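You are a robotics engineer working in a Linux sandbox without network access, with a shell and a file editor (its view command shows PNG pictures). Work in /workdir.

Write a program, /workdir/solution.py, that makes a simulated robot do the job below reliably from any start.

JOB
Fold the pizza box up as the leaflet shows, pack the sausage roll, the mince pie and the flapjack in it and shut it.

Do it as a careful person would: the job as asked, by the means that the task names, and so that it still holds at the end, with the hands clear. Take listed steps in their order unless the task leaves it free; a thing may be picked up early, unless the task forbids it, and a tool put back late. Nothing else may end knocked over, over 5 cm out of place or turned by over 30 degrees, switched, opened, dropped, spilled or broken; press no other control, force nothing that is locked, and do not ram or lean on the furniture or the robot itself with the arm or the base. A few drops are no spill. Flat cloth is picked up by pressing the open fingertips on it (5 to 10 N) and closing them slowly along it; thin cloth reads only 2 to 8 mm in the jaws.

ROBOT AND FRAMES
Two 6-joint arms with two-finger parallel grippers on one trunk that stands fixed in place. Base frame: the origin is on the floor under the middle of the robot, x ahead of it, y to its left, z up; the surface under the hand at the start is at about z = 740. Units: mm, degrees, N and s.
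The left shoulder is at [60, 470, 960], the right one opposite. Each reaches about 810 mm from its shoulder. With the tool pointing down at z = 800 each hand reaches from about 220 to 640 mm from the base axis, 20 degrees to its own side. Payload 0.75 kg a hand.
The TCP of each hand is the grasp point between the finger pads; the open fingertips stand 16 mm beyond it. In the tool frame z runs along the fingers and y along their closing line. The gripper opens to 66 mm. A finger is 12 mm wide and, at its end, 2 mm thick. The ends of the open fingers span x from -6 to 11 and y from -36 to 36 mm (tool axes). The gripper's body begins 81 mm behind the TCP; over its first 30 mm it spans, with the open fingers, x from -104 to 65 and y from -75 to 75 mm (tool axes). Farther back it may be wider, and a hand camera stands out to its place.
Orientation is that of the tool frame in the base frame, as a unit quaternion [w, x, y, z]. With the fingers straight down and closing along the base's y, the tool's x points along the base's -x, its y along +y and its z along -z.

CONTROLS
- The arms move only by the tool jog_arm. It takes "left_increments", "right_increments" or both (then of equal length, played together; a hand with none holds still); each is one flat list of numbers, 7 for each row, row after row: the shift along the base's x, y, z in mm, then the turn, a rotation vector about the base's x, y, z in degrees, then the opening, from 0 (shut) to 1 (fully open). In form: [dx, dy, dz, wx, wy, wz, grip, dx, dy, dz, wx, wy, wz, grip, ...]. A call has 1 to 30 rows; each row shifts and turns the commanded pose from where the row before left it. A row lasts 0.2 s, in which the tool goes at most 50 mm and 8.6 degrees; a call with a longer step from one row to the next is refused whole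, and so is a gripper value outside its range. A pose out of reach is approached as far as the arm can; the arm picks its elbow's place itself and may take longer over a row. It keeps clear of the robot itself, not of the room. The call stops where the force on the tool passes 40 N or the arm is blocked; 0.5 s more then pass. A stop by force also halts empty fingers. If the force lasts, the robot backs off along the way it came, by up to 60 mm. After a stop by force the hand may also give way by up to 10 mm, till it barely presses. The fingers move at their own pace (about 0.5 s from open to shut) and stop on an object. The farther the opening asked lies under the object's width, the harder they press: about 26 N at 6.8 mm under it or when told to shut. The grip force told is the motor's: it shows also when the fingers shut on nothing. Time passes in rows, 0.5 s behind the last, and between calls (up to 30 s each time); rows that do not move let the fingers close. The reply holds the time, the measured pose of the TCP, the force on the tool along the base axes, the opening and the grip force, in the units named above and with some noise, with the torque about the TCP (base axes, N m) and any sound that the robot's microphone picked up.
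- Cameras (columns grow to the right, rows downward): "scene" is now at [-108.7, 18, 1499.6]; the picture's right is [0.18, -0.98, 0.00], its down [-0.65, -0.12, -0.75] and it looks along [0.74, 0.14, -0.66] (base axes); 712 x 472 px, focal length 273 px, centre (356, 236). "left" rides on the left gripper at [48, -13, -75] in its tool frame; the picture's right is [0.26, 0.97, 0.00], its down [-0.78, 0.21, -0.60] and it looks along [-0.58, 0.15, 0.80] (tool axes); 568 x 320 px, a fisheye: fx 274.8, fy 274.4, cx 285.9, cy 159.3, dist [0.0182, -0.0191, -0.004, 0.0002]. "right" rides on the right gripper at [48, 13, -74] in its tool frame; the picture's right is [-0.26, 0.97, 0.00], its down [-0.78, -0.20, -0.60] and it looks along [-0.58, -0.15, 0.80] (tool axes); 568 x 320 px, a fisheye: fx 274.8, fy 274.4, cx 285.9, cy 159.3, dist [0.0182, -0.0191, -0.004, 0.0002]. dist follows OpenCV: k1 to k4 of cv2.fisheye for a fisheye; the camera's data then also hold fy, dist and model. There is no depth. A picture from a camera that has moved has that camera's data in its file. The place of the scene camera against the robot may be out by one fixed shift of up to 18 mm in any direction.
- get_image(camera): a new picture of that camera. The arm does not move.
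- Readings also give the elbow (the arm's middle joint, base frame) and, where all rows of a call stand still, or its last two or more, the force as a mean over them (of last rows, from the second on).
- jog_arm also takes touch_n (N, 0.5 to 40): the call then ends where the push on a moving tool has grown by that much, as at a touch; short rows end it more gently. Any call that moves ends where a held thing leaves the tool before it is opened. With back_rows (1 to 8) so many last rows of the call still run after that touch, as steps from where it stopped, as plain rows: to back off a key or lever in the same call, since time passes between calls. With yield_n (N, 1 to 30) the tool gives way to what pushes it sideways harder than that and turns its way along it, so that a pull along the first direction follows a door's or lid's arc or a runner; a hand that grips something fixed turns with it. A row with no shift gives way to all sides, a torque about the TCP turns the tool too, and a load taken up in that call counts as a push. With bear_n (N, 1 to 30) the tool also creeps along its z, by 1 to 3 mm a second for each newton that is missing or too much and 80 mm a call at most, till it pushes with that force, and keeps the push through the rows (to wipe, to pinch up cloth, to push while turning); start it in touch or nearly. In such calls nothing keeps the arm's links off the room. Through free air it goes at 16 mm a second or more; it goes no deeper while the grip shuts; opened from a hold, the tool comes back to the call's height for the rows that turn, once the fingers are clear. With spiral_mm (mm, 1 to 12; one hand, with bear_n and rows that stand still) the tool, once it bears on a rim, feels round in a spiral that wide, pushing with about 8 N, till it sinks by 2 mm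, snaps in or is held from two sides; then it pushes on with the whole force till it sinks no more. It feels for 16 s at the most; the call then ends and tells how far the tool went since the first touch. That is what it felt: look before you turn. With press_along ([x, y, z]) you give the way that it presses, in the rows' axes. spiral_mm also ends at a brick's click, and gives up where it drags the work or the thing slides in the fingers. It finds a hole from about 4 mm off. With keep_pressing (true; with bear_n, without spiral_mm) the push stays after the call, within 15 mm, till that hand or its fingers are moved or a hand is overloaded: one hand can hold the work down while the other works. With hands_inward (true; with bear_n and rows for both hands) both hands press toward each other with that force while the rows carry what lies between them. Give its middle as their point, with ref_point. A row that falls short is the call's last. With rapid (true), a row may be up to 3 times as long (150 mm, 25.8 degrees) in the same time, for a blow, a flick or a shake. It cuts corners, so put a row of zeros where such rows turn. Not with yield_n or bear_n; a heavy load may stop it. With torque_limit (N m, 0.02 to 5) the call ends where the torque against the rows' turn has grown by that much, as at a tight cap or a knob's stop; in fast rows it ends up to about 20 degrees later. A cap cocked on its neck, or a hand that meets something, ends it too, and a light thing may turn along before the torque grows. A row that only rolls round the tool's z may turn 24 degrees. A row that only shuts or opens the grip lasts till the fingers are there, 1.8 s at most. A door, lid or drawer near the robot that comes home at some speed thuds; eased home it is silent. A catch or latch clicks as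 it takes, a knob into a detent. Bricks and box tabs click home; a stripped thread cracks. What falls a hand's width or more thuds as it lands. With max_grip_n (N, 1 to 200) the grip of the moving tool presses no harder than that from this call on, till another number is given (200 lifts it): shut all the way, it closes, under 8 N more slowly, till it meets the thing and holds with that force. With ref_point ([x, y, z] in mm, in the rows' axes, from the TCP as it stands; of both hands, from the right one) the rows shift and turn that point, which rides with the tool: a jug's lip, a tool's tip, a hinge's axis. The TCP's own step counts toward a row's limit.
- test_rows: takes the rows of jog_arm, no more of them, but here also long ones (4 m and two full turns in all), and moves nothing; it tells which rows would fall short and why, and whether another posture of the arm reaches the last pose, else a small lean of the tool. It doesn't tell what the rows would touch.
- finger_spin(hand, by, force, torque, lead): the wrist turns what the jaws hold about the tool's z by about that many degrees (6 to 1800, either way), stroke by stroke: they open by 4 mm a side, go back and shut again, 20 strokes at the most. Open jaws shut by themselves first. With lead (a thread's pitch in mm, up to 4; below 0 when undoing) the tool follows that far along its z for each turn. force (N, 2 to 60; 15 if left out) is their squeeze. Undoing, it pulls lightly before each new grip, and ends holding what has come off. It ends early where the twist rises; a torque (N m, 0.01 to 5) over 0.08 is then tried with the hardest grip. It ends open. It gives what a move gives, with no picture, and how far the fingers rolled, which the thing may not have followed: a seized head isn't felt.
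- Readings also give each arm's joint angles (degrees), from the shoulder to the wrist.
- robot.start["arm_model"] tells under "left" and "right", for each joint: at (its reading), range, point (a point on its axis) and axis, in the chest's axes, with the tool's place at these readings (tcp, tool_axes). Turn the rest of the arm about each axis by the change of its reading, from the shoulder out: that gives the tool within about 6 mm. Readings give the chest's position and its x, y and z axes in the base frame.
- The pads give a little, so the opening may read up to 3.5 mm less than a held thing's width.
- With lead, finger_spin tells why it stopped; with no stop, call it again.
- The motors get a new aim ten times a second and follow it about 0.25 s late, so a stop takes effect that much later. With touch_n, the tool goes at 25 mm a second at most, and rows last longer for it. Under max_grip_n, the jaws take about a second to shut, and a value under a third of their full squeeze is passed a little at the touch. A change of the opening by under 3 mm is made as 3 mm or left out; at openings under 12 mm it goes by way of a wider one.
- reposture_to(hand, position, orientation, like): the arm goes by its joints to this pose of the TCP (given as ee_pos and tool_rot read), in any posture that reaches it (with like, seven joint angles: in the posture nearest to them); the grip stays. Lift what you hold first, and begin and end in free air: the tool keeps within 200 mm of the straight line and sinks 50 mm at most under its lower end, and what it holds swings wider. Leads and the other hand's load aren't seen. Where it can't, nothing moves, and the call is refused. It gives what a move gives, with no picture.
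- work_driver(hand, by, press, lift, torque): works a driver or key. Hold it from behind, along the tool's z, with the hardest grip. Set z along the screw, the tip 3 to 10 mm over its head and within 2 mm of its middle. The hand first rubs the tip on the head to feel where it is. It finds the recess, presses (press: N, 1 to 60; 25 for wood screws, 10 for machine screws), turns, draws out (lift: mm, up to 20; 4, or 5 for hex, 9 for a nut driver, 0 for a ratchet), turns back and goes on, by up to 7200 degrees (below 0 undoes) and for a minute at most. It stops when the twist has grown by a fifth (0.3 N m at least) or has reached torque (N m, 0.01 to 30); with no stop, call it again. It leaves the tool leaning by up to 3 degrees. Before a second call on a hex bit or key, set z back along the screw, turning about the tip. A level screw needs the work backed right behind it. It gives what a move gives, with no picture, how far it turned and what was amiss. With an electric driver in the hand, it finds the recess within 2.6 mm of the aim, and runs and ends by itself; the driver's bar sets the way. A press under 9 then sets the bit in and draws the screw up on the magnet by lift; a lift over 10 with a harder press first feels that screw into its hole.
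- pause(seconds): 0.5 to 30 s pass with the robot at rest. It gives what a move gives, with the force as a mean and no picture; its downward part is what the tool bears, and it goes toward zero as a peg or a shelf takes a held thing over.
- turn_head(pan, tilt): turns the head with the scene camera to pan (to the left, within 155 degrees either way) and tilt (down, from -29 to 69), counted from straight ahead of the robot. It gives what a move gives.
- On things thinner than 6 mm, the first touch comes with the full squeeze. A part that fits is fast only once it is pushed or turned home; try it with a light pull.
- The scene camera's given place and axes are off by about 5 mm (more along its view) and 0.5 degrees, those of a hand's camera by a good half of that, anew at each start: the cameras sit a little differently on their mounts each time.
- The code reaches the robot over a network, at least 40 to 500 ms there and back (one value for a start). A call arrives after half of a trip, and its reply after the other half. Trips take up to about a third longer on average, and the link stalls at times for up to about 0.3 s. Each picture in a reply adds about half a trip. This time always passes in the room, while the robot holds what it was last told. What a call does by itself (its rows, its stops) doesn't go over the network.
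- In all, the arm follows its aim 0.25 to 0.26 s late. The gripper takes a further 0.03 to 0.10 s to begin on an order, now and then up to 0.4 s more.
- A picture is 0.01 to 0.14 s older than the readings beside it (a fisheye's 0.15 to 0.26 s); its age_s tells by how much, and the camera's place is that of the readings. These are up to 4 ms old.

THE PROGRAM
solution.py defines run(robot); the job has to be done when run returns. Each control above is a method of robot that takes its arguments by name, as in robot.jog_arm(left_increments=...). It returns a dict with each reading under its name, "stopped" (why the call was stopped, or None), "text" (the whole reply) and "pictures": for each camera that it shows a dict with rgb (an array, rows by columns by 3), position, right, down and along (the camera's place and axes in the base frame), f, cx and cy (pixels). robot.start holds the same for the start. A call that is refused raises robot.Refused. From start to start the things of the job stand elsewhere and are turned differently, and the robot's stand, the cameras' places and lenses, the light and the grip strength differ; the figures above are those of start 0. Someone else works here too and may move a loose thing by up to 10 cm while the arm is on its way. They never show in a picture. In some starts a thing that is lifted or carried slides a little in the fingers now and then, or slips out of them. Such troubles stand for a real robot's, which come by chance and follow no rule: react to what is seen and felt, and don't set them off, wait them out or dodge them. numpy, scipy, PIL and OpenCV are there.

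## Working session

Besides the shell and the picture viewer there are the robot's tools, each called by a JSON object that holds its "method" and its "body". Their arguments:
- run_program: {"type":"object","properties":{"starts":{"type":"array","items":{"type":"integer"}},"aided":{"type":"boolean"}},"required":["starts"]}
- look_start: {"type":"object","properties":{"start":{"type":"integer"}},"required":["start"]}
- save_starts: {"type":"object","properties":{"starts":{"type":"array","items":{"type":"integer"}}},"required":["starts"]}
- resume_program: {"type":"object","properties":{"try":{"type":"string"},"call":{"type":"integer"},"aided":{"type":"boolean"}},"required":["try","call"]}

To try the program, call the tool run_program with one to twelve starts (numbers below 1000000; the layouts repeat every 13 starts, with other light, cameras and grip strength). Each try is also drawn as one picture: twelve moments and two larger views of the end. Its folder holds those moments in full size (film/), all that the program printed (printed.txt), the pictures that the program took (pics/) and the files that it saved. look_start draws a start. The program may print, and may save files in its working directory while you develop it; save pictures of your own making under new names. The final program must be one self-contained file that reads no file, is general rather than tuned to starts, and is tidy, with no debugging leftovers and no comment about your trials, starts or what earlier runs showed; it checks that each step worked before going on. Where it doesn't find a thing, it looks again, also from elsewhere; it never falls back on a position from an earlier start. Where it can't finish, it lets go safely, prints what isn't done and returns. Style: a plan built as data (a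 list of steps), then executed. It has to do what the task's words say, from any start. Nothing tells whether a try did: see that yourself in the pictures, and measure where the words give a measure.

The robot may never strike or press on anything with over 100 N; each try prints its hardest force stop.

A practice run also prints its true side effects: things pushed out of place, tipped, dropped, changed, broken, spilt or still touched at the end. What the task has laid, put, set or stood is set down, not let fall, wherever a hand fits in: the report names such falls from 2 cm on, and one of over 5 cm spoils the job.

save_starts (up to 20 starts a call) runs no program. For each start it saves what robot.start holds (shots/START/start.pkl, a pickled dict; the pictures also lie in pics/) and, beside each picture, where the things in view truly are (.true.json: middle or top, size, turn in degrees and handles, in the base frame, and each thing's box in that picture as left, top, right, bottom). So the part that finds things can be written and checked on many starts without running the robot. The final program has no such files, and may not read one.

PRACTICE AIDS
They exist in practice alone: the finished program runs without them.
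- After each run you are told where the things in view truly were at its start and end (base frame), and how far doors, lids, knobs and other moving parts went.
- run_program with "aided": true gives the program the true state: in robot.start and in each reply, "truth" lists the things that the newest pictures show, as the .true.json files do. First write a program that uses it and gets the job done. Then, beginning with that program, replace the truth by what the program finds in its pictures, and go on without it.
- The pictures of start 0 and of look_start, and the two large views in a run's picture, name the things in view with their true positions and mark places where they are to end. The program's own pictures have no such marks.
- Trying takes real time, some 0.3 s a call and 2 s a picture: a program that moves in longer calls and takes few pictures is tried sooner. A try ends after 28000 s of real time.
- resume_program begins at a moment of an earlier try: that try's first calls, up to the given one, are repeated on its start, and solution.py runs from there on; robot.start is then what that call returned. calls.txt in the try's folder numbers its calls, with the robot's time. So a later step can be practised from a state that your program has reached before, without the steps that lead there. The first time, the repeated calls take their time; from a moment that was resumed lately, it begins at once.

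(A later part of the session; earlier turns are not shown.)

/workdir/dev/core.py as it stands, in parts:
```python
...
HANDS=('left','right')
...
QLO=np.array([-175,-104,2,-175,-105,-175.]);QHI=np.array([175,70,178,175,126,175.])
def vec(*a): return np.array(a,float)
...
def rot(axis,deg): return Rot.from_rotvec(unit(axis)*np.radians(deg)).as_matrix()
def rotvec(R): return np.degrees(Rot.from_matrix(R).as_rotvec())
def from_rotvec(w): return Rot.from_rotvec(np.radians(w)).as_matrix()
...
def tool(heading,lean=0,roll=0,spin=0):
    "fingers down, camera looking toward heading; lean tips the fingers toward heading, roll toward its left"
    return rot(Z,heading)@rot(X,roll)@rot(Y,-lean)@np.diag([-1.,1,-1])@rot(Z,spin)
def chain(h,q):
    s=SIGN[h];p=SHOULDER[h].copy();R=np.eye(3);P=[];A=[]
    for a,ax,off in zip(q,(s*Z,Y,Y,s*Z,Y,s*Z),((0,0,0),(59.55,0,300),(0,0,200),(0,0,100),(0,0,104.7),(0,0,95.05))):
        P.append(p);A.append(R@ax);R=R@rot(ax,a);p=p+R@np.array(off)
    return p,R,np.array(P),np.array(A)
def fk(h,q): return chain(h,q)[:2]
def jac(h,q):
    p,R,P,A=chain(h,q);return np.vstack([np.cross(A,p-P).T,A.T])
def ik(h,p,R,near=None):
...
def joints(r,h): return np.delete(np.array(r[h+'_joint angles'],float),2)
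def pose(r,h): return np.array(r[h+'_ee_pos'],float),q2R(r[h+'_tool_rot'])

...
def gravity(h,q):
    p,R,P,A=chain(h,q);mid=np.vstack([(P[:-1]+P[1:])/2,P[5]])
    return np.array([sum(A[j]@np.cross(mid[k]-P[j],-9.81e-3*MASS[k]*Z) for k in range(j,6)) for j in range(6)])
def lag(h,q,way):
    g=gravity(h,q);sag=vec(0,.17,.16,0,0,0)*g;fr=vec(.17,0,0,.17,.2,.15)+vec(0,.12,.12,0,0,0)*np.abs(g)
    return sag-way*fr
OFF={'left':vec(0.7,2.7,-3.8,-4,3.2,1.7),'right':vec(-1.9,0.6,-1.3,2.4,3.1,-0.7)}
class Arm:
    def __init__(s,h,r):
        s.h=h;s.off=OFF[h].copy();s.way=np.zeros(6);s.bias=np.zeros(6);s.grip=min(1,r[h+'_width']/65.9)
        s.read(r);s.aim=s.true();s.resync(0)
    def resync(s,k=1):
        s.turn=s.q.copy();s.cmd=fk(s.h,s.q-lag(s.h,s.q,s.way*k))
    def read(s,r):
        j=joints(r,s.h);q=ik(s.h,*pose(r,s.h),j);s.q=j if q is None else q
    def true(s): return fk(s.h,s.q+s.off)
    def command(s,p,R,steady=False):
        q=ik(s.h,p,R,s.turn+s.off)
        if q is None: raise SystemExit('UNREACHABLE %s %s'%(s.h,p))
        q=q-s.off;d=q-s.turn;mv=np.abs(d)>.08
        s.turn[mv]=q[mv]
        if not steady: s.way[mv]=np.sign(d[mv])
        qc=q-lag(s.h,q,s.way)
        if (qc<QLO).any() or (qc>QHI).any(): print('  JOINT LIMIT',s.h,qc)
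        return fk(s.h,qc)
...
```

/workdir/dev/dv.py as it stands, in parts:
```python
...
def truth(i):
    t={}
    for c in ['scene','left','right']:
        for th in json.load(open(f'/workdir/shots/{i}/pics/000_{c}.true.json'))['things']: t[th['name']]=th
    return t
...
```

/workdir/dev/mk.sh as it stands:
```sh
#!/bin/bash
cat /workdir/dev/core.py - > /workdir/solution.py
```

```bash
cd /workdir; cat > dev/kid.py <<'E'
import sys,glob;sys.path.insert(0,'/workdir/dev')
from core import *
np.set_printoptions(precision=2,suppress=True,linewidth=190)
E=[];T=[];G=[];W=[]
def tau(r,h):
    qq=joints(r,h);J=jac(h,qq);return J[:3].T@np.array(r[h+'_force'])/1000+J[3:].T@np.array(r[h+'_ft_torque'])
for run in ('009','011','012','013','014','017'):
  for d in glob.glob('/workdir/runs/%s*'%run):
    o=pickle.load(open(d+'/out.pkl','rb'));last=o['log'][0]['r']
    for i,e in enumerate(o['log']):
        r=e['r']
        if 'left_ee_pos' not in r: continue
        for h in HANDS:
            if h+'_increments' in e['kw'] and not r['stopped'] and len(e['kw'])<=2 and 'bear_n' not in e['kw'] and 'short' not in r['text']:
                inc=np.array(e['kw'][h+'_increments']).reshape(-1,7);p1,R1=e['cmd'][h];p0=p1-inc[:,:3].sum(0);R0=R1
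                for w in inc[::-1,3:6]: R0=from_rotvec(-w)@R0
                qs=[ik(h,p0,R0,joints(last,h)),ik(h,p1,R1,joints(r,h)),ik(h,*pose(last,h),joints(last,h)),ik(h,*pose(r,h),joints(r,h))]
                if any(q is None for q in qs) or np.abs(qs[3]-qs[2]).max()>8: continue
                E.append(qs[3]-qs[1]-qs[2]+qs[0]);T.append(tau(r,h)-tau(last,h));W.append((run,i,h[0]))
        last=r
E,T=map(np.array,(E,T));print(len(E))
for w,e,t in zip(W,E,T):
    if np.abs(t).max()>2.5: print(w,e,t)
from scipy.optimize import least_squares
for j in range(6):
    A=T[:,[j]]
    x=least_squares(lambda x:A@x-E[:,j],np.zeros(A.shape[1]),loss='cauchy',f_scale=.1).x
    print(j+1,'deg/Nm',x,'res',np.median(np.abs(A@x-E[:,j])).round(3),'k Nm/rad',57.3/x[0])
E
python dev/kid.py
```

```text
79
('009', 3, 'l') [-0.14 -0.71  0.65 -0.36 -0.34  0.16] [ 0.09  0.42  4.2  -0.24  2.12 -0.05]
('009', 6, 'l') [ 0.03  0.28 -0.24  0.19 -0.18  0.11] [-0.01 -0.28 -3.32  0.32 -1.59  0.04]
('009', 13, 'l') [-0.09 -0.38  0.4  -0.15  0.08  0.23] [-0.17  0.53  2.64 -0.14  1.4  -0.04]
('009', 18, 'r') [-0.19 -1.24  0.75 -0.2  -0.55 -0.63] [ 0.75 -0.2   3.33 -0.25  1.92 -0.04]
('009', 27, 'r') [-0.44 -0.54  0.5  -0.29 -0.19 -0.55] [-0.5   0.32  3.22 -0.59  1.44 -0.14]
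('009', 48, 'r') [-0.32 -2.58  0.47  1.    0.96 -0.65] [ 0.2  -7.98  0.91  0.1   3.04 -0.07]
('009', 51, 'r') [ 0.43 -2.01  0.24  1.45  0.56 -0.52] [ 0.75 -6.46  1.2   0.28  2.57  0.09]
('009', 54, 'r') [-1.45  0.84 -1.91 -0.21 -0.66  0.08] [-2.11  0.15 -7.97 -0.1  -4.98 -0.1 ]
('009', 58, 'r') [ 1.4  -0.76  1.78  0.6   0.85 -0.03] [2.29 0.24 7.98 0.13 4.94 0.06]
('009', 59, 'r') [ 0.49  0.39 -0.81 -0.15  0.1   0.34] [ 0.33 -0.8  -4.02  0.28 -1.89 -0.03]
('009', 60, 'r') [ 0.45  0.18 -0.33  0.37 -0.48  0.03] [ 0.26  0.2  -2.52  0.17 -1.63 -0.02]
('009', 62, 'r') [-0.93 -0.54  1.09 -0.12  0.33 -0.77] [-0.66  0.4   6.41 -0.41  3.44  0.09]
('012', 5, 'l') [ 0.07 -1.31  0.12 -2.18  0.39  2.15] [ 0.45 -4.73  0.49 -0.14  0.9  -0.09]
('012', 11, 'r') [ 1.63 -1.57  1.25 -0.67  0.49 -0.17] [ 1.81 -4.44  5.67  0.64  2.43 -0.24]
('012', 13, 'r') [-1.33  2.57 -1.02  1.45 -0.21 -0.5 ] [-1.64  7.82 -4.36 -0.53 -2.69  0.22]
('013', 5, 'l') [ 0.31 -1.44  0.11 -4.06  0.29  4.27] [ 1.12 -5.37  0.5  -0.01  1.23  0.  ]
('013', 11, 'l') [-0.16  0.05 -1.02  0.99  0.24 -0.4 ] [-0.93 -1.62 -3.55  0.23 -1.33 -0.12]
('013', 14, 'r') [ 0.21  0.98  0.46  0.01 -0.03  0.26] [ 0.44  2.75  1.08  0.12 -0.1   0.  ]
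('014', 3, 'r') [ 0.01  0.13  0.14  0.29  0.75 -0.38] [0.01 1.17 2.59 0.14 1.26 0.11]
('014', 6, 'r') [ 0.18 -1.27 -0.1  -0.07  1.    0.41] [-0.06 -4.86  0.47 -0.11  1.56  0.1 ]
('017', 19, 'r') [ 1.46 -1.01  0.82  0.82  0.87 -0.72] [ 2.07 -3.04  3.32  0.5   2.74 -0.19]
('017', 20, 'r') [-1.23  1.88 -0.62 -0.08 -0.78  0.34] [-1.44  4.06 -4.48 -0.37 -3.43  0.24]
1 deg/Nm [0.18] res 0.123 k Nm/rad 327.24590160429653
2 deg/Nm [0.27] res 0.192 k Nm/rad 211.81987827896447
3 deg/Nm [0.22] res 0.148 k Nm/rad 260.9032316778105
4 deg/Nm [0.8] res 0.17 k Nm/rad 71.47157284762183
5 deg/Nm [0.17] res 0.181 k Nm/rad 335.03593767417624
6 deg/Nm [1.26] res 0.224 k Nm/rad 45.647334677027246
```

```bash
cd /workdir; cat dev/ident2.py | head -50; sed -n '/def exp/,$p' runs/009_start4/solution.py; sed -n '/def exp/,$p' runs/010_start4/solution.py; sed -n '/def exp/,$p' runs/011_start4/solution.py
```

```text
import sys,glob;sys.path.insert(0,'/workdir/dev')
from core import *
np.set_printoptions(precision=2,suppress=True,linewidth=170)
def grav(h,q):
    p,R,Pj,A=chain(h,q);m=[0,.8,.4,.3,.2,.6];cm=[Pj[0],(Pj[1]+Pj[2])/2,(Pj[2]+Pj[3])/2,(Pj[3]+Pj[4])/2,(Pj[4]+Pj[5])/2,Pj[5]]
    return np.array([sum(A[j]@np.cross(cm[k]-Pj[j],vec(0,0,-9.81*m[k])) for k in range(j,6)) for j in range(6)])/1000
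for run in sorted(glob.glob('/workdir/runs/*'))[-3:]:
  o=pickle.load(open(run+'/out.pkl','rb'));L=o['log'][3:]
  for h in HANDS:
    E=[];S=[];G=[]
    for e0,e in zip(L[0::2],L[1::2]):
        r=e['r'];qq=joints(r,h);qc=ik(h,*e['cmd'][h],qq);qr=ik(h,*pose(r,h),qq);q0=ik(h,*e0['cmd'][h],qq)
        E.append(qr-qc);S.append(np.sign(qc-q0));G.append(grav(h,qr))
    E,S,G=map(np.array,(E,S,G));out=[]
    for j in range(6):
        s,g=S[:,j],G[:,j]
        A=np.c_[1+0*s,-s] if j not in (1,2) else np.c_[1+0*s,-s,g-g.mean(),-s*(g-g.mean())]
        x=np.linalg.lstsq(A,E[:,j],rcond=None)[0];out.append('%s±%.2f'%(x,np.std(E[:,j]-A@x)))
    print(run[-10:],h[0],*out,G.mean(0)[1:3],G.std(0)[1:3])
def exp(b):
    e=Exp(b)
    sync(b,'left',vec(300,400,950),tool(-30))
    sync(b,'right',vec(380,-150,850),tool(80,20))
    for h in HANDS:
        q0=ik(h,*b.cmd[h]);q=q0.copy()
        for d,n in [(4,4),(1,1),(-.4,1),(-.4,1),(-.4,1),(-.8,1),(-1,1),(-4,2),(-1,5),(.5,1),(.5,1),(1,1),(1,1),(0,10),(4,1)]:
            q=q+d*vec(1,1,-1,1,1,1);b.move(**{h:(*fk(h,q),1,n)},quiet=True)
    b.move(right=(vec(330,-300,950),tool(60)),quiet=True)
    R=tool(90,15);h='right'
    e.go(right=[((-20,-50,60),R,1),((-20,-50,20),R,1)],quiet=True)
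    b.pic(h)
    for z in (14,10,7,4,1,-2,-6,-10,-15,-20):
        e.go(right=((-20,-50,z),R,1),quiet=True)
        if z in (10,4,-2,-10,-20): b.pic(h)
    for u,v in ((-10,-50),(0,-50),(-20,-50),(-30,-50),(-40,-50),(-20,-50),(-20,-55),(-20,-60),(-20,-50),(-20,-45)):
        e.go(right=((u,v,-12),R,1,2),quiet=True);b.angles()
        if (u,v) in ((0,-50),(-40,-50),(-20,-60)): b.pic(h)
    e.go(right=((-20,-50,60),R,1),quiet=True)
def exp(b):
    rng=np.random.default_rng(int(b.last['left_ee_pos'][0]))
    sync(b,'left',vec(300,400,950),tool(-30))
    sync(b,'right',vec(330,-300,950),tool(30))
    for k in range(24):
        a={}
        for h,s in (('left',1),('right',-1)):
            while 1:
                p=vec(rng.uniform(300,520),s*rng.uniform(100,330),rng.uniform(860,950));R=tool(-s*rng.uniform(20,100),rng.uniform(0,40),rng.uniform(-20,20))
                q=ik(h,p,R)
                if q is not None and q[2]>35 and 25<q[4]<110: break
            q2=q+rng.choice([-1,1],6)*rng.uniform(2,3,6)
            a[h]=[(p,R,1),(p,R,1),(*fk(h,q2),1,int(rng.integers(2,7)))]
        b.move(left=a['left'][:1],right=a['right'][:1],quiet=True)
        b.move(left=a['left'][2:],right=a['right'][2:],quiet=True)
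def exp(b):
    b.sync('right',(330,-250,900),tool(80,10));b.sync('left',(380,100,900),tool(-80,30))
    b.hold('left',0,40,tool(-90,40))
    b.shift('left',(25,0,0),5,tag='drag');b.refresh()
    R=tool(90,20,-20);v=-45;h='right'
    W=lambda u,z,n=1:(at((u,v,z),R,-X),R,1,n)
    t=b.touch(h,W(-132,2)[0],R,1,tag='touch');z0=t[2]-W(0,0)[0][2];print('z0',z0)
    b.pic('right')
    b.go(right=[W(-132,z0),W(-120,z0,5)],tag='push');b.pic('right')
    def arc(a,r): return W(-81.5-r*cs(a)[0],z0+r*cs(a)[1])
    b.go(right=[arc(a,38) for a in (0,4,8,12,16)],tag=16);b.pic('right')
    b.go(right=[arc(a,36) for a in (20,25,30)],tag=30);b.pic('right')
    if b.truth['pizza box right side']['now']<5: return
    for top in (45,60,90,120,150):
        b.go(right=[arc(a,35) for a in np.arange(20,top+1,5)],tag=top);b.pic('right')
        b.go(right=[arc(a,35) for a in np.arange(top,0,-10)]);print(b.angles())
    b.call('pause',seconds=20);print(b.angles())
```

```bash
cd /workdir; cat > dev/kid2.py <<'E'
import sys,glob;sys.path.insert(0,'/workdir/dev')
from core import *
np.set_printoptions(precision=3,suppress=True,linewidth=190)
def tau(r,h):
    qq=joints(r,h);J=jac(h,qq);return J[:3].T@np.array(r[h+'_force'])/1000+J[3:].T@np.array(r[h+'_ft_torque'])
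for d in sorted(glob.glob('/workdir/runs/010*')+glob.glob('/workdir/runs/009*')):
    o=pickle.load(open(d+'/out.pkl','rb'));E=[];T=[];G=[]
    for i,e in enumerate(o['log'][3:]):
        r=e['r']
        if r.get('stopped'): break
        for h in HANDS:
            if h+'_increments' in e['kw']:
                qq=joints(r,h);qr=ik(h,*pose(r,h),qq);E.append(qr-ik(h,*e['cmd'][h],qq));T.append(tau(r,h));G.append(gravity(h,qr))
    E,T,G=map(np.array,(E,T,G));print(d,len(E))
    for j in range(6):
        A=np.c_[T[:,j],G[:,j],1+0*G[:,j]] if j in(1,2) else np.c_[T[:,j],1+0*G[:,j]]
        x=np.linalg.lstsq(A,E[:,j],rcond=None)[0];print('  ',j+1,x,np.std(A@x-E[:,j]).round(3),'tau sd',T[:,j].std().round(2))
    if '009' in d:
        for e,t,g in list(zip(E,T,G))[30:52]: print(e.round(2),t.round(2),g[1:3].round(1))
E
python dev/kid2.py
```

```text
/workdir/runs/009_start4 39
   1 [-0.068  0.062] 0.137 tau sd 0.28
   2 [0.232 0.056 0.33 ] 0.557 tau sd 2.34
   3 [ 0.207 -0.163  0.931] 0.16 tau sd 1.95
   4 [ 0.782 -0.189] 0.209 tau sd 0.21
   5 [-0.076 -0.024] 0.315 tau sd 1.17
   6 [3.226 0.2  ] 0.28 tau sd 0.05
[-0.09  1.38 -0.03  0.4  -0.57 -0.35] [-0.04 -0.43 -2.79  0.09 -1.73  0.03] [4.1 3.2]
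[ 0.01  0.34  0.76 -0.43  0.1   0.38] [ 0.2  -0.23  1.56 -0.12  1.05 -0.06] [6.7 2.6]
[ 0.06  0.2   0.82 -0.41 -0.06  0.42] [-0.02 -0.5   1.58 -0.16  1.17 -0.05] [6.7 2.6]
[ 0.06  0.15  0.8  -0.4  -0.11  0.43] [ 0.52 -0.76  1.1  -0.01  0.99 -0.03] [6.7 2.6]
[ 0.05 -0.14  0.7  -0.47  0.03  0.61] [-0.38 -2.04  0.94 -0.23  1.05 -0.01] [6.7 2.6]
[ 0.08 -0.48  0.7  -0.49  0.01  0.69] [-0.05 -4.34  0.67 -0.17  1.34  0.01] [6.7 2.6]
[ 0.04 -0.81  0.69 -0.33  0.14  0.57] [-0.03 -6.67  0.05 -0.11  1.57  0.01] [6.7 2.6]
[-0.   -1.07  0.54 -0.17  0.22  0.62] [ 0.01 -8.1  -0.38 -0.06  1.71  0.04] [6.7 2.6]
[-0.1  -1.47  0.4   0.07  0.68  0.51] [ 0.05 -9.49 -0.52  0.13  2.37 -0.03] [6.7 2.6]
/workdir/runs/010_start17 96
   1 [ 0.098 -0.014] 0.259 tau sd 0.49
   2 [ 0.409 -0.104  1.207] 0.597 tau sd 1.0
   3 [ 0.178  0.535 -1.156] 0.348 tau sd 2.11
   4 [ 0.157 -0.052] 0.354 tau sd 0.23
   5 [-0.029 -0.09 ] 0.35 tau sd 1.31
   6 [-0.468 -0.017] 0.418 tau sd 0.05
/workdir/runs/010_start4 96
   1 [ 0.072 -0.049] 0.25 tau sd 0.46
   2 [ 0.399 -0.026  0.885] 0.612 tau sd 1.01
   3 [ 0.187  0.587 -1.439] 0.229 tau sd 2.15
   4 [0.426 0.031] 0.38 tau sd 0.18
   5 [-0.01   0.015] 0.309 tau sd 1.34
   6 [ 0.513 -0.116] 0.427 tau sd 0.05
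/workdir/runs/010_start7 96
   1 [0.068 0.016] 0.184 tau sd 0.44
   2 [ 0.426 -0.105  1.23 ] 0.575 tau sd 0.96
   3 [ 0.176  0.306 -0.308] 0.265 tau sd 1.94
   4 [ 0.448 -0.075] 0.33 tau sd 0.2
   5 [-0.007 -0.259] 0.329 tau sd 1.22
   6 [-0.415 -0.011] 0.381 tau sd 0.05
```

```bash
cd /workdir; cat > /tmp/c.py <<'E'
import sys,glob;sys.path.insert(0,'/workdir/dev')
from core import *
np.set_printoptions(precision=2,suppress=True,linewidth=190)
c=np.radians([.7,.19,.2,.7,.6,.7])
def C(h,tip,R):
    q=ik(h,vec(*tip)-16*R[:,2],R)
    if q is None: return None,None
    p,R,P,A=chain(h,q);J=np.cross(A,vec(*tip)-P).T
    return J@np.diag(c)@J.T/1000,q
for h,tip,R in (('right',(300,-100,740),tool(90,10,-20)),('right',(300,-100,740),tool(90,0,0)),('right',(550,-100,740),tool(70,20,0)),('left',(430,0,740),tool(-75,35)),('left',(430,0,740),tool(-75,20)),('left',(300,20,740),tool(-90,10))):
    m,q=C(h,tip,R);print(h,tip,q);print(np.c_[m,np.linalg.inv(m)])
E
python /tmp/c.py
```

```text
right (300, -100, 740) [ 63.29  30.58 115.28 -39.99  20.29   7.63]
[[ 1.92 -0.82  0.32  1.08  0.88 -1.11]
 [-0.82  1.86  0.67  0.88  1.47 -1.5 ]
 [ 0.32  0.67  0.84 -1.11 -1.5   2.8 ]]
right (300, -100, 740) [ 57.03  36.56  97.8    0.    45.64 -32.97]
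[[ 2.26 -0.63  0.35  0.65  0.42 -0.56]
 [-0.63  1.69  0.54  0.42  1.02 -0.86]
 [ 0.35  0.54  0.81 -0.56 -0.86  2.06]]
right (550, -100, 740) [ 32.9   56.88  59.08  15.87  48.96 -45.98]
[[ 2.51 -1.92  0.77  1.47  1.   -1.01]
 [-1.92  3.41  0.56  1.    0.99 -0.79]
 [ 0.77  0.56  1.67 -1.01 -0.79  1.33]]
left (430, 0, 740) [ 46.04  48.04  83.66  45.    23.13 -66.99]
[[ 3.48  1.78  0.7   1.28 -1.48 -1.18]
 [ 1.78  2.07 -0.67 -1.48  2.27  1.59]
 [ 0.7  -0.67  1.61 -1.18  1.59  1.8 ]]
left (430, 0, 740) [ 48.65  52.24  68.63  13.16  41.83 -34.84]
[[ 3.35  1.73  0.62  0.97 -0.99 -0.84]
 [ 1.73  2.32 -0.75 -0.99  1.52  1.1 ]
 [ 0.62 -0.75  1.6  -0.84  1.1   1.47]]
left (300, 20, 740) [ 59.81  42.09  87.26   7.47  42.22 -35.35]
[[ 2.99  0.9   0.39  0.57 -0.55 -0.55]
 [ 0.9   1.64 -0.71 -0.55  1.37  1.07]
 [ 0.39 -0.71  1.12 -0.55  1.07  1.77]]
```

```bash
cd /workdir; cp dev/core.py dev/core_v1.py; python - <<'E'
s=open('dev/core.py').read()
a=s.index('class Arm:')
s=s[:a]+'''GIVE=vec(.7,.19,.2,.7,.6,.7)
class P:
    "waypoint in the box frame: middle of the fingertips, tool axes, opening in mm, push in N, least rows"
    def __init__(s,tip=None,R=None,w=None,F=None,n=1): s.tip,s.R,s.w,s.F,s.n=tip,R,w,F,n
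class Arm:
    def __init__(s,h,r):
        s.h=h;s.off=OFF[h].copy();s.way=np.zeros(6);s.w=r[h+'_width'];s.F=np.zeros(3);s.fix=np.zeros(3)
        s.read(r);s.resync()
    def resync(s):
        s.turn=s.q.copy();s.way*=0;s.cmd=fk(s.h,s.q-lag(s.h,s.q,s.way));s.aim=s.true();s.F=np.zeros(3)
    def read(s,r):
        j=joints(r,s.h);q=ik(s.h,*pose(r,s.h),j);s.q=j if q is None else q
    def true(s):
        p,R=fk(s.h,s.q+s.off);return p+16*R[:,2]+s.fix,R
    def command(s,tip,R,F):
        q=ik(s.h,tip-s.fix-16*R[:,2],R,s.turn+s.off)
        if q is None: raise SystemExit('UNREACHABLE %s %s'%(s.h,tip))
        _,_,Pj,A=chain(s.h,q);push=GIVE*(np.cross(A,tip-Pj)@F)/1000
        q=q-s.off;d=q-s.turn;mv=np.abs(d)>.08
        s.turn[mv]=q[mv];s.way[mv]=np.sign(d[mv])
        qc=q-lag(s.h,q,s.way)+push
        if (qc<QLO).any() or (qc>QHI).any(): print('  JOINT LIMIT',s.h,qc)
        return fk(s.h,qc)
class Bot:
    def __init__(s,robot):
        s.r=robot;s.last=robot.start;s.log=[];s.pics={};s.n=0;s.truth={}
        s.arm={h:Arm(h,s.last) for h in HANDS}
        s.note(s.last,'start',{});s.refresh()
    def note(s,r,name,kw):
        for t in r.get('truth',[]): s.truth[t['name']]=dict(t,t=s.n)
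        s.log.append(dict(name=name,kw=kw,r=r,cmd={h:a.cmd for h,a in s.arm.items()},aim={h:a.aim for h,a in s.arm.items()}))
    def call(s,name,**kw):
        r=getattr(s.r,name)(**kw);s.n+=1
        if 'left_ee_pos' in r:
            s.last=r
            for a in s.arm.values(): a.read(r)
        s.note(r,name,kw);return r
    def pic(s,cam,name=None):
        r=s.call('get_image',camera=cam);p=dict(r['pictures'][cam]);p['read']={k:v for k,v in s.last.items() if k not in('pictures','truth','text')};p['cam']=cam;p['truth']=dict(s.truth)
        s.pics['%03d_%s'%(s.n,name or cam)]=p;return p
    def sync(s,h,tip,R):
        a=s.arm[h];a.aim=(s.c+s.B@vec(*tip),s.B@R);a.F=np.zeros(3);a.cmd=a.command(*a.aim,a.F);q=Rot.from_matrix(a.cmd[1]).as_quat()
        s.call('reposture_to',hand=h,position=[float(x) for x in a.cmd[0]],orientation=[float(x) for x in (q[3],*q[:3])])
    def refresh(s):
        c,th=s.boxnow();s.c=vec(*c[:2],740);s.th=th;s.B=rot(Z,s.th)
    def boxnow(s):
        b=s.truth['pizza box'];c=vec(*b['centre']);y=b['yaw']%360-180
        for t in s.truth.values():
            if t['t']==b['t'] and t['name'] in('pizza box front wall','pizza box back wall'):
                y2=np.degrees(np.arctan2(t['axis'][1],t['axis'][0]));y=(y+y+((y2-y+90)%180-90))/2;break
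        return c,y
    def rows(s,h,path,step,astep):
        a=s.arm[h];p0,R0=a.aim;w0=a.w;F0=a.F;out=[]
        for wp in path:
            R=R0 if wp.R is None else s.B@wp.R;p=p0 if wp.tip is None else s.c+s.B@vec(*wp.tip);w=w0 if wp.w is None else wp.w;F=F0 if wp.F is None else s.B@vec(*wp.F)
            t=rotvec(R@R0.T);d=p-p0
            n=max(wp.n,int(np.ceil(max((np.linalg.norm(d)+3*np.linalg.norm(F-F0))/step,np.linalg.norm(t)/astep))))
            for k in np.arange(1,n+1)/n: out.append((p0+d*k,from_rotvec(t*k)@R0,F0+(F-F0)*k,w0+(w-w0)*k))
            p0,R0,w0,F0=p,R,w,F
        return out
    def go(s,left=None,right=None,step=30,astep=6,tag=None,**kw):
        paths={h:s.rows(h,p if isinstance(p,list) else [p],step,astep) for h,p in (('left',left),('right',right)) if p is not None}
        n=max(map(len,paths.values()));stopped=None
        for h in paths: paths[h]+=[paths[h][-1]]*(n-len(paths[h]))
        for i in range(0,n,30):
            args={}
            for h,path in paths.items():
                a=s.arm[h];flat=[]
                for p,R,F,w in path[i:i+30]:
                    c=a.command(p,R,F);flat+=[*(c[0]-a.cmd[0]),*rotvec(c[1]@a.cmd[1].T),min(1,max(0,w/66))];a.cmd=c;a.aim=(p,R);a.w=w;a.F=F
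                args[h+'_increments']=[float(x) for x in flat]
            r=s.call('jog_arm',**args,**kw);stopped=r['stopped']
            extra=[l for l in r['text'].split('\\n') if not l.startswith(('t:','left_','right_','chest','head pan','left joints allow','right joints allow','stops so far')) and l.strip()]
            if extra and 'as much as was asked' not in extra[0]: print('  #%d'%s.n,' / '.join(extra)[:300])
            if stopped or any('short' in e for e in extra):
                for h in paths: s.arm[h].resync()
                break
        if tag is not None:
            for h in paths: s.show(h,tag)
        return stopped
    def tip(s,h):
        p,R=s.arm[h].true();return s.B.T@(p-s.c),s.B.T@R
    def aim(s,h):
        p,R=s.arm[h].aim;return s.B.T@(p-s.c),s.B.T@R
    def show(s,h,tag=''):
        t,R=s.tip(h);r=s.last
        print('#%d'%s.n,tag,h[0],t,'e',t-s.aim(h)[0],'F',(s.B.T@vec(*r[h+'_force'])).round().astype(int),'w',r[h+'_width'],r[h+'_grasp_force'],s.angles())
    def now(s,name): return s.truth['pizza box '+name]['now']
    def angles(s):
        b=s.truth['pizza box'];t=b['t'];c,y=s.boxnow();d=s.B.T@(c-s.c)
        return 'box %.0f,%.0f,%.0f %+.0f° t%s '%(*d,y-s.th,b.get('tilt'))+' '.join('%s=%.0f'%(''.join(w[0] for w in n[10:].split()),v['now']) for n,v in sorted(s.truth.items()) if 'now' in v and v['t']==t and abs(v['now'])>=1)
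    def land(s,h,tip,R,w=None,F=6,tag=None):
        tip=vec(*tip);a=s.arm[h]
        s.go(**{h:[P(tip+40*Z,R,w,O),P(tip+8*Z,n=2),P(tip,n=2),P(F=(0,0,-F),n=2)]},tag=tag)
        dz=tip[2]-s.tip(h)[0][2];a.fix[2]+=dz;a.turn=ik(h,a.aim[0]-a.fix-16*a.aim[1][:,2],a.aim[1],a.turn+a.off)-a.off
        return dz
    def save(s):
        for e in s.log: e['r']={k:v for k,v in e['r'].items() if k!='pictures'}
        pickle.dump(dict(log=s.log,pics=s.pics),open('out.pkl','wb'))
O=(0,0,0)
def at(tip,R,toward,w=66):
    "middle of the fingertips when the finger on the side toward is at tip"
    return vec(*tip)-np.sign(R[:,1]@toward)*w/2*R[:,1]
def cs(a): return np.cos(np.radians(a)),np.sin(np.radians(a))
def run(robot):
    b=Bot(robot)
    try: exp(b)
    except SystemExit as e: print('EXIT',e)
    finally: b.save()
'''
open('dev/core.py','w').write(s)
E
dev/mk.sh <<'E'
def exp(b):
    b.sync('right',(-60,-200,160),tool(80,10));b.sync('left',(0,160,160),tool(-80,30))
    b.land('left',(-10,40,6),tool(-75,35),20,12,tag='hold')
    b.go(left=[P(F=(5,0,-12),n=2),P((25,40,6),n=6),P(F=(0,0,-12),n=2)],tag='drag');b.refresh()
    b.go(left=P(F=(0,0,-20),n=2),tag='press')
    R=tool(90,5,-10);v=-50;h='right'
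    W=lambda u,z,F=None,n=1:P(at((u,v,z),R,-X),R,66,F,n)
    b.land(h,W(-134,.7).tip,R,66,4,tag='touch');b.pic(h)
    b.go(right=[P(F=(0,0,-3)),P(F=(4,0,-3),n=2),W(-126.4,.7,n=3)],tag='edge');b.pic(h)
    b.go(right=[P(F=(10,0,-2),n=3)],left=P(F=(-3,0,-20),n=3),tag='load');b.pic(h)
    u0=b.tip(h)[0][0]-W(0,0).tip[0];print('u0',u0)
    def arc(a,r,F): return W(u0+45-r*cs(a)[0],.7+r*cs(a)[1],F)
    for a,F in ((4,(10,0,1)),(8,(10,0,2)),(14,(10,0,3)),(20,(10,0,3)),(30,(8,0,2)),(40,(6,0,2)),(50,(4,0,2)),(60,(3,0,1))):
        b.go(right=[arc(a,45,F)],tag=a,step=5)
        if a in (14,30,50): b.pic(h)
        if a>12 and b.now('right side')<3: return
    b.go(left=P(F=(0,0,-15)),tag='')
    for top in (60,90,120,150):
        b.go(right=[arc(a,36,(2*cs(a)[1],0,2*cs(a)[0])) for a in np.arange(50,top+1,5)],tag=top);b.pic('right')
        b.go(right=[arc(a,36,O) for a in np.arange(top,10,-10)]);print(b.angles())
    b.call('pause',seconds=20);print(b.angles())
E
```

```text
(no output)
```

{"method": "run_program", "body": {"starts": [4], "aided": true}}

```text
start 4: the program ran to its end; ended at 22 s after 15 calls; force stops 0; side effects: bake box is still touched; picture: runs/018_start4/film.png
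truly, at the start (base frame, mm): pizza box middle [397.0, -62.0, 742.0], turned 180.0 degrees; sausage roll middle [317.0, 378.0, 759.0], turned -167.0 degrees; pizza box inside top [397.0, -63.0, 743.0], turned 180.0 degrees; mince pie middle [330.0, 294.0, 759.0], turned -171.0 degrees; flapjack middle [343.0, 210.0, 757.0], turned -176.0 degrees; pizza box right front ear middle [294.0, 51.0, 742.0], turned to 0.0 degrees (shut 90.0, open 0.0); pizza box right side middle [293.0, -61.0, 742.0], turned to -0.0 degrees (shut 90.0, open 0.0); pizza box front wall middle [398.0, 48.0, 742.0], turned to -0.0 degrees (shut 90.0, open 0.0); pizza box wall top middle [398.0, 74.0, 742.0], turned to 0.0 degrees (shut 90.0, open 0.0); pizza box inner wall middle [398.0, 99.0, 742.0], turned to 0.0 degrees (shut 90.0, open 0.0); slate board middle [330.0, 294.0, 744.0], turned -171.0 degrees; pizza box right back ear middle [293.0, -170.0, 742.0], turned to -0.0 degrees (shut 90.0, open 0.0); pizza box back wall middle [397.0, -171.0, 742.0], turned to -0.0 degrees (shut 90.0, open 0.0); pizza box left front ear middle [502.0, 49.0, 742.0], turned to 0.0 degrees (shut 90.0, open 0.0); pizza box left side middle [501.0, -62.0, 742.0], turned to -0.0 degrees (shut 90.0, open 0.0); pizza box left back ear middle [501.0, -171.0, 742.0], turned to -0.0 degrees (shut 90.0, open 0.0)
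truly, at the end (base frame, mm): pizza box middle [428.0, -67.0, 741.0], turned -179.0 degrees; sausage roll middle [317.0, 378.0, 759.0], turned -167.0 degrees; pizza box inside top [428.0, -69.0, 743.0], turned -179.0 degrees; mince pie middle [330.0, 294.0, 759.0], turned -171.0 degrees; flapjack middle [343.0, 210.0, 757.0], turned -176.0 degrees; pizza box front wall middle [426.0, 42.0, 742.0], turned to 0.0 degrees (shut 90.0, open 0.0); pizza box right back ear middle [327.0, -178.0, 742.0], turned to 0.0 degrees (shut 90.0, open 0.0); pizza box right side middle [324.0, -69.0, 741.0], turned to -0.0 degrees (shut 90.0, open 0.0); pizza box wall top middle [425.0, 68.0, 742.0], turned to 0.0 degrees (shut 90.0, open 0.0); pizza box back wall middle [431.0, -176.0, 741.0], turned to 0.0 degrees (shut 90.0, open 0.0); pizza box inner wall middle [425.0, 94.0, 742.0], turned to 0.0 degrees (shut 90.0, open 0.0); pizza box right front ear middle [322.0, 43.0, 742.0], turned to 0.0 degrees (shut 90.0, open 0.0); pizza box left front ear middle [530.0, 47.0, 742.0], turned to 0.0 degrees (shut 90.0, open 0.0); pizza box left side middle [532.0, -65.0, 742.0], turned to 0.0 degrees (shut 90.0, open 0.0); pizza box right lid wing middle [338.0, -285.0, 742.0], turned to 0.0 degrees (shut 90.0, open 0.0); pizza box lid middle [433.0, -280.0, 741.0], turned to -0.0 degrees (shut 90.0, open 0.0)
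truly, parts that move: pizza box right front ear turns from 90 (shut) to 0 (open) degrees: 0 at the start, 0 to 0 on the way, 0 at the end; pizza box right side turns from 90 (shut) to 0 (open) degrees: -0 at the start, -0 to 0.2 on the way, -0 at the end; pizza box front wall turns from 90 (shut) to 0 (open) degrees: -0 at the start, -0 to -0 on the way, 0 at the end; pizza box wall top turns from 90 (shut) to 0 (open) degrees: 0 at the start, 0 to 0 on the way, 0 at the end; pizza box inner wall turns from 90 (shut) to 0 (open) degrees: 0 at the start, 0 to 0 on the way, 0 at the end; pizza box right back ear turns from 90 (shut) to 0 (open) degrees: -0 at the start, -0 to -0 on the way, 0 at the end; pizza box back wall turns from 90 (shut) to 0 (open) degrees: -0 at the start, -0 to -0 on the way, 0 at the end; pizza box left front ear turns from 90 (shut) to 0 (open) degrees: 0 at the start, 0 to 0 on the way, 0 at the end
#3 hold l [-12.   39.5   3.3] e [-2.  -0.5 -2.7] F [-3  2 10] w 20.4 0.5 box 0,0,1 +0° t0 
#4 drag l [18.4 35.6  5.7] e [-6.6 -4.4 -0.3] F [-5  3 14] w 20.4 0.1 box 27,-6,1 -1° t0 
#5 press l [-9.2 41.2  5.3] e [-6.5 -4.6 -0.7] F [-4  3 22] w 20.4 1.2 box 0,0,1 +0° t0 
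#6 touch r [-102.7  -50.1    6.2] e [-1.2 -0.1 -0.2] F [-1  0  7] w 66.0 0.0 box 0,0,1 +0° t0 
#8 edge r [-99.1 -49.2   6. ] e [-5.2  0.8 -0.5] F [-13 -10  11] w 66.0 0.0 box 0,0,1 +0° t0 
#10 load l [-8.4 42.   5.1] e [-5.8 -3.9 -0.9] F [-3  2 21] w 20.4 0.2 box 1,0,1 +1° t0 
#10 load r [-88.8 -53.8   6.4] e [ 5.1 -3.8 -0. ] F [-9 -6  2] w 66.0 0.3 box 1,0,1 +1° t0 
u0 -121.31663242614272
#12 4 r [-85.1 -51.8   8.5] e [ 3.6 -1.8 -1.1] F [-10  -5   0] w 66.0 0.2 box 4,1,1 +2° t0 
#13 8 r [-66.4 -58.2  18.1] e [22.  -8.2  5.4] F [ 0  0 -5] w 66.0 0.1 box 4,1,1 +2° t0 
#14 14 r [-65.1 -56.9  24.3] e [22.4 -6.9  7. ] F [-1  0 -6] w 66.0 0.0 box 4,1,1 +2° t0
```

```bash
cd /workdir; cat > dev/zoom.py <<'E'
import sys,pickle,glob,numpy as np,cv2
from PIL import Image
run=sorted(glob.glob('/workdir/runs/*'))[-1] if sys.argv[1]=='-' else glob.glob('/workdir/runs/%s*'%sys.argv[1])[0]
o=pickle.load(open(run+'/out.pkl','rb'));x,y,w=map(int,sys.argv[2:5]);ims=[]
for k,p in o['pics'].items():
    if len(sys.argv)>5 and not any(s in k for s in sys.argv[5].split(',')): continue
    im=cv2.resize(p['rgb'][::-1,::-1][y-w:y+w,x-w:x+w],(320,320),interpolation=cv2.INTER_CUBIC);cv2.putText(im,k,(4,16),0,.55,(0,255,0),2);ims.append(im)
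Image.fromarray(np.hstack(ims)).save('/workdir/pics/m.png')
E
python dev/zoom.py - 205 235 40
```

```text
(no output)
```

View /workdir/pics/m.png

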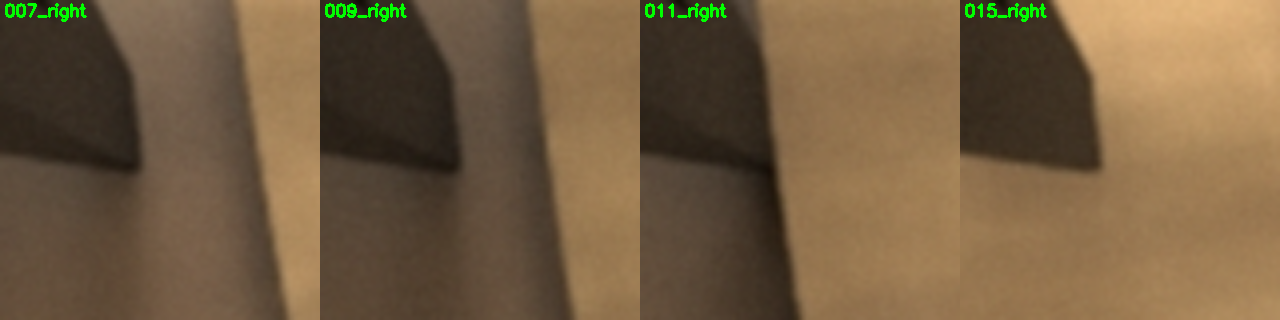

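```bash
cd /workdir; dev/mk.sh <<'E'
def exp(b):
    b.sync('right',(-60,-200,160),tool(80,10));b.sync('left',(0,160,160),tool(-80,30))
    b.land('left',(-10,40,6),tool(-75,35),20,12)
    b.go(left=[P(F=(5,0,-12),n=2),P((25,40,6),n=6),P(F=(0,0,-12),n=2)]);b.refresh()
    b.go(left=P(F=(0,0,-24),n=2),tag='press')
    R=tool(90,5,-8);v=-30;h='right'
    W=lambda u,z,F=None,n=1:P(at((u,v,z),R,-X),R,66,F,n)
    b.land(h,W(-132,.7).tip,R,66,4)
    b.go(right=[P(F=(0,0,-3)),P(F=(4,0,-3),n=2),W(-126.4,.7,n=3),P(F=(16,0,-2),n=4)],left=[P(n=6),P(F=(-7,0,-24),n=4)],tag='load');b.pic(h)
    u0=-126.4
    def arc(a,r,F): return W(u0+45-r*cs(a)[0],.7+r*cs(a)[1],F)
    for a,fz in ((0,0),(0,1),(1,1),(2,1),(3,1.5),(4,2),(6,2),(8,2),(10,2),(12,2),(14,2),(17,2),(20,2),(24,2),(28,2)):
        b.go(right=[arc(a,45,(16,0,fz))],tag=a,step=5);print(b.now('right side'))
        if b.tip(h)[0][0]>-75 and b.now('right side')<3: return
    b.pic(h)
E
```

```text
(no output)
```

{"method": "run_program", "body": {"starts": [4], "aided": true}}

```text
start 4: the program ran to its end; ended at 27 s after 19 calls; force stops 0; side effects: bake box is still touched; picture: runs/019_start4/film.png
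truly, at the start (base frame, mm): pizza box middle [397.0, -62.0, 742.0], turned 180.0 degrees; sausage roll middle [317.0, 378.0, 759.0], turned -167.0 degrees; pizza box inside top [397.0, -63.0, 743.0], turned 180.0 degrees; mince pie middle [330.0, 294.0, 759.0], turned -171.0 degrees; flapjack middle [343.0, 210.0, 757.0], turned -176.0 degrees; pizza box right front ear middle [294.0, 51.0, 742.0], turned to 0.0 degrees (shut 90.0, open 0.0); pizza box right side middle [293.0, -61.0, 742.0], turned to -0.0 degrees (shut 90.0, open 0.0); pizza box front wall middle [398.0, 48.0, 742.0], turned to -0.0 degrees (shut 90.0, open 0.0); pizza box wall top middle [398.0, 74.0, 742.0], turned to 0.0 degrees (shut 90.0, open 0.0); pizza box inner wall middle [398.0, 99.0, 742.0], turned to 0.0 degrees (shut 90.0, open 0.0); slate board middle [330.0, 294.0, 744.0], turned -171.0 degrees; pizza box right back ear middle [293.0, -170.0, 742.0], turned to -0.0 degrees (shut 90.0, open 0.0); pizza box back wall middle [397.0, -171.0, 742.0], turned to -0.0 degrees (shut 90.0, open 0.0); pizza box left front ear middle [502.0, 49.0, 742.0], turned to 0.0 degrees (shut 90.0, open 0.0); pizza box left side middle [501.0, -62.0, 742.0], turned to -0.0 degrees (shut 90.0, open 0.0); pizza box left back ear middle [501.0, -171.0, 742.0], turned to -0.0 degrees (shut 90.0, open 0.0)
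truly, at the end (base frame, mm): pizza box middle [429.0, -66.0, 741.0], turned -178.0 degrees; sausage roll middle [317.0, 378.0, 759.0], turned -167.0 degrees; pizza box inside top [429.0, -68.0, 743.0], turned -178.0 degrees; mince pie middle [330.0, 294.0, 759.0], turned -171.0 degrees; flapjack middle [343.0, 210.0, 757.0], turned -176.0 degrees; pizza box front wall middle [426.0, 43.0, 742.0], turned to 0.0 degrees (shut 90.0, open 0.0); pizza box right side middle [325.0, -69.0, 741.0], turned to -0.0 degrees (shut 90.0, open 0.0); pizza box right back ear middle [328.0, -178.0, 742.0], turned to 0.0 degrees (shut 90.0, open 0.0); pizza box wall top middle [425.0, 69.0, 742.0], turned to 0.0 degrees (shut 90.0, open 0.0); pizza box back wall middle [432.0, -176.0, 742.0], turned to 0.0 degrees (shut 90.0, open 0.0); pizza box inner wall middle [425.0, 94.0, 742.0], turned to 0.0 degrees (shut 90.0, open 0.0); pizza box right front ear middle [322.0, 42.0, 742.0], turned to 0.0 degrees (shut 90.0, open 0.0); pizza box left front ear middle [530.0, 48.0, 742.0], turned to 0.0 degrees (shut 90.0, open 0.0); pizza box left side middle [533.0, -63.0, 742.0], turned to 0.0 degrees (shut 90.0, open 0.0); pizza box right lid wing middle [341.0, -285.0, 742.0], turned to 0.0 degrees (shut 90.0, open 0.0); pizza box lid middle [435.0, -280.0, 742.0], turned to -0.0 degrees (shut 90.0, open 0.0)
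truly, parts that move: pizza box right front ear turns from 90 (shut) to 0 (open) degrees: 0 at the start, 0 to 0 on the way, 0 at the end; pizza box right side turns from 90 (shut) to 0 (open) degrees: -0 at the start, -0 to 9.7 on the way, -0 at the end; pizza box front wall turns from 90 (shut) to 0 (open) degrees: -0 at the start, -0 to -0 on the way, 0 at the end; pizza box wall top turns from 90 (shut) to 0 (open) degrees: 0 at the start, 0 to 0 on the way, 0 at the end; pizza box inner wall turns from 90 (shut) to 0 (open) degrees: 0 at the start, 0 to 0 on the way, 0 at the end; pizza box right back ear turns from 90 (shut) to 0 (open) degrees: -0 at the start, -0 to -0 on the way, 0 at the end; pizza box back wall turns from 90 (shut) to 0 (open) degrees: -0 at the start, -0 to -0 on the way, 0 at the end; pizza box left front ear turns from 90 (shut) to 0 (open) degrees: 0 at the start, 0 to 0 on the way, 0 at the end
#5 press l [-9.2 41.2  5.3] e [-6.6 -4.6 -0.7] F [-3  2 24] w 20.4 0.3 box 0,0,1 +0° t0 
#7 load l [-8.4 42.   5. ] e [-5.8 -3.9 -1. ] F [ 1  3 24] w 20.4 0.1 box 2,0,1 +1° t0 
#7 load r [-88.5 -34.1   5.4] e [ 5.2 -4.1  0.1] F [-14  -4   7] w 66.0 0.6 box 2,0,1 +1° t0 
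#9 0 r [-87.2 -34.5   5.4] e [ 6.5 -4.5  0.1] F [-16  -9   3] w 66.0 0.2 box 3,1,1 +1° t0 
0.0
#10 0 r [-85.9 -35.    5.5] e [ 7.9 -5.   0.2] F [-14  -6   4] w 66.0 0.4 box 3,1,1 +2° t0 
0.0
#11 1 r [-85.3 -35.2   5.7] e [ 8.4 -5.2 -0.4] F [-10   1  -8] w 66.0 0.1 box 4,1,1 +2° t0 
0.1
#12 2 r [-84.9 -35.5   6. ] e [ 8.8 -5.5 -0.9] F [-11   1  -8] w 66.0 0.4 box 4,1,1 +2° t0 
0.4
#13 3 r [-84.8 -35.8   6.8] e [ 8.9 -5.8 -0.8] F [-10  -1  -8] w 66.0 0.3 box 4,1,1 +2° t0 rs=1
1.3
#14 4 r [-84.7 -36.    8. ] e [ 8.9 -6.  -0.4] F [-10   0  -8] w 66.0 0.1 box 4,1,1 +2° t0 rs=3
3.0
#15 6 r [-84.4 -36.    9.2] e [ 9.1 -6.  -0.8] F [-10  -1 -10] w 66.0 0.1 box 5,1,1 +2° t0 rs=4
4.4
#16 8 r [-84.  -36.1  10.7] e [ 9.3 -6.1 -0.9] F [-10  -2  -8] w 66.0 0.1 box 5,2,1 +2° t0 rs=6
6.4
#17 10 r [-83.8 -36.2  11.1] e [ 9.2 -6.2 -2. ] F [-11  -1  -8] w 66.0 0.0 box 5,2,1 +2° t0 rs=7
7.0
#18 12 r [-83.3 -36.4  13.1] e [ 9.5 -6.4 -1.6] F [-11  -2  -9] w 66.0 0.2 box 5,2,1 +2° t0 rs=10
9.7
#19 14 r [-54.2 -45.3  25. ] e [ 38.2 -15.3   8.8] F [ 2  1 -5] w 66.0 0.0 box 5,2,1 +3° t0 
-0.0
```

```bash
cd /workdir; dev/mk.sh <<'E'
def exp(b):
    b.sync('right',(-60,-200,160),tool(80,10));b.sync('left',(0,160,160),tool(-80,30))
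    h='right';r0=-2
    for N,tops in ((8,(8,10,12,14,17,20,25)),(14,(8,10,12,14,17,20,25)),(20,(8,10,12,14,17,20,25)),(14,(25,))):
        b.refresh();R=tool(90,10,r0)
        b.land(h,(-100,0,2.5),R,66,12);b.go(right=P(F=(0,0,-N-8),n=2),tag='press %d'%N);print(b.last['right_ft_torque'])
        b.go(right=[P(w=40),P(n=4)],max_grip_n=N,tag='close')
        w=b.last['right_width']
        if w<48: print('missed');r0+=.5 if b.boxnow()[0][0]-b.c[0]>3 else -.5
        else:
          piv=vec(-100+w/2,0,3)
          for a in tops:
            Ra=rot(Y,a)@R;s=a*1.25
            b.go(right=P(piv-rot(Y,a)@X*w/2,Ra),tag=a)
            if b.last['right_width']<44 and b.now('right side')<5: break
        b.pic(h)
        b.go(right=[P(F=O,w=66,n=2),P((-100,0,50),R)],max_grip_n=200,tag='up')
        if b.now('right side')>3: return
E
```

```text
(no output)
```

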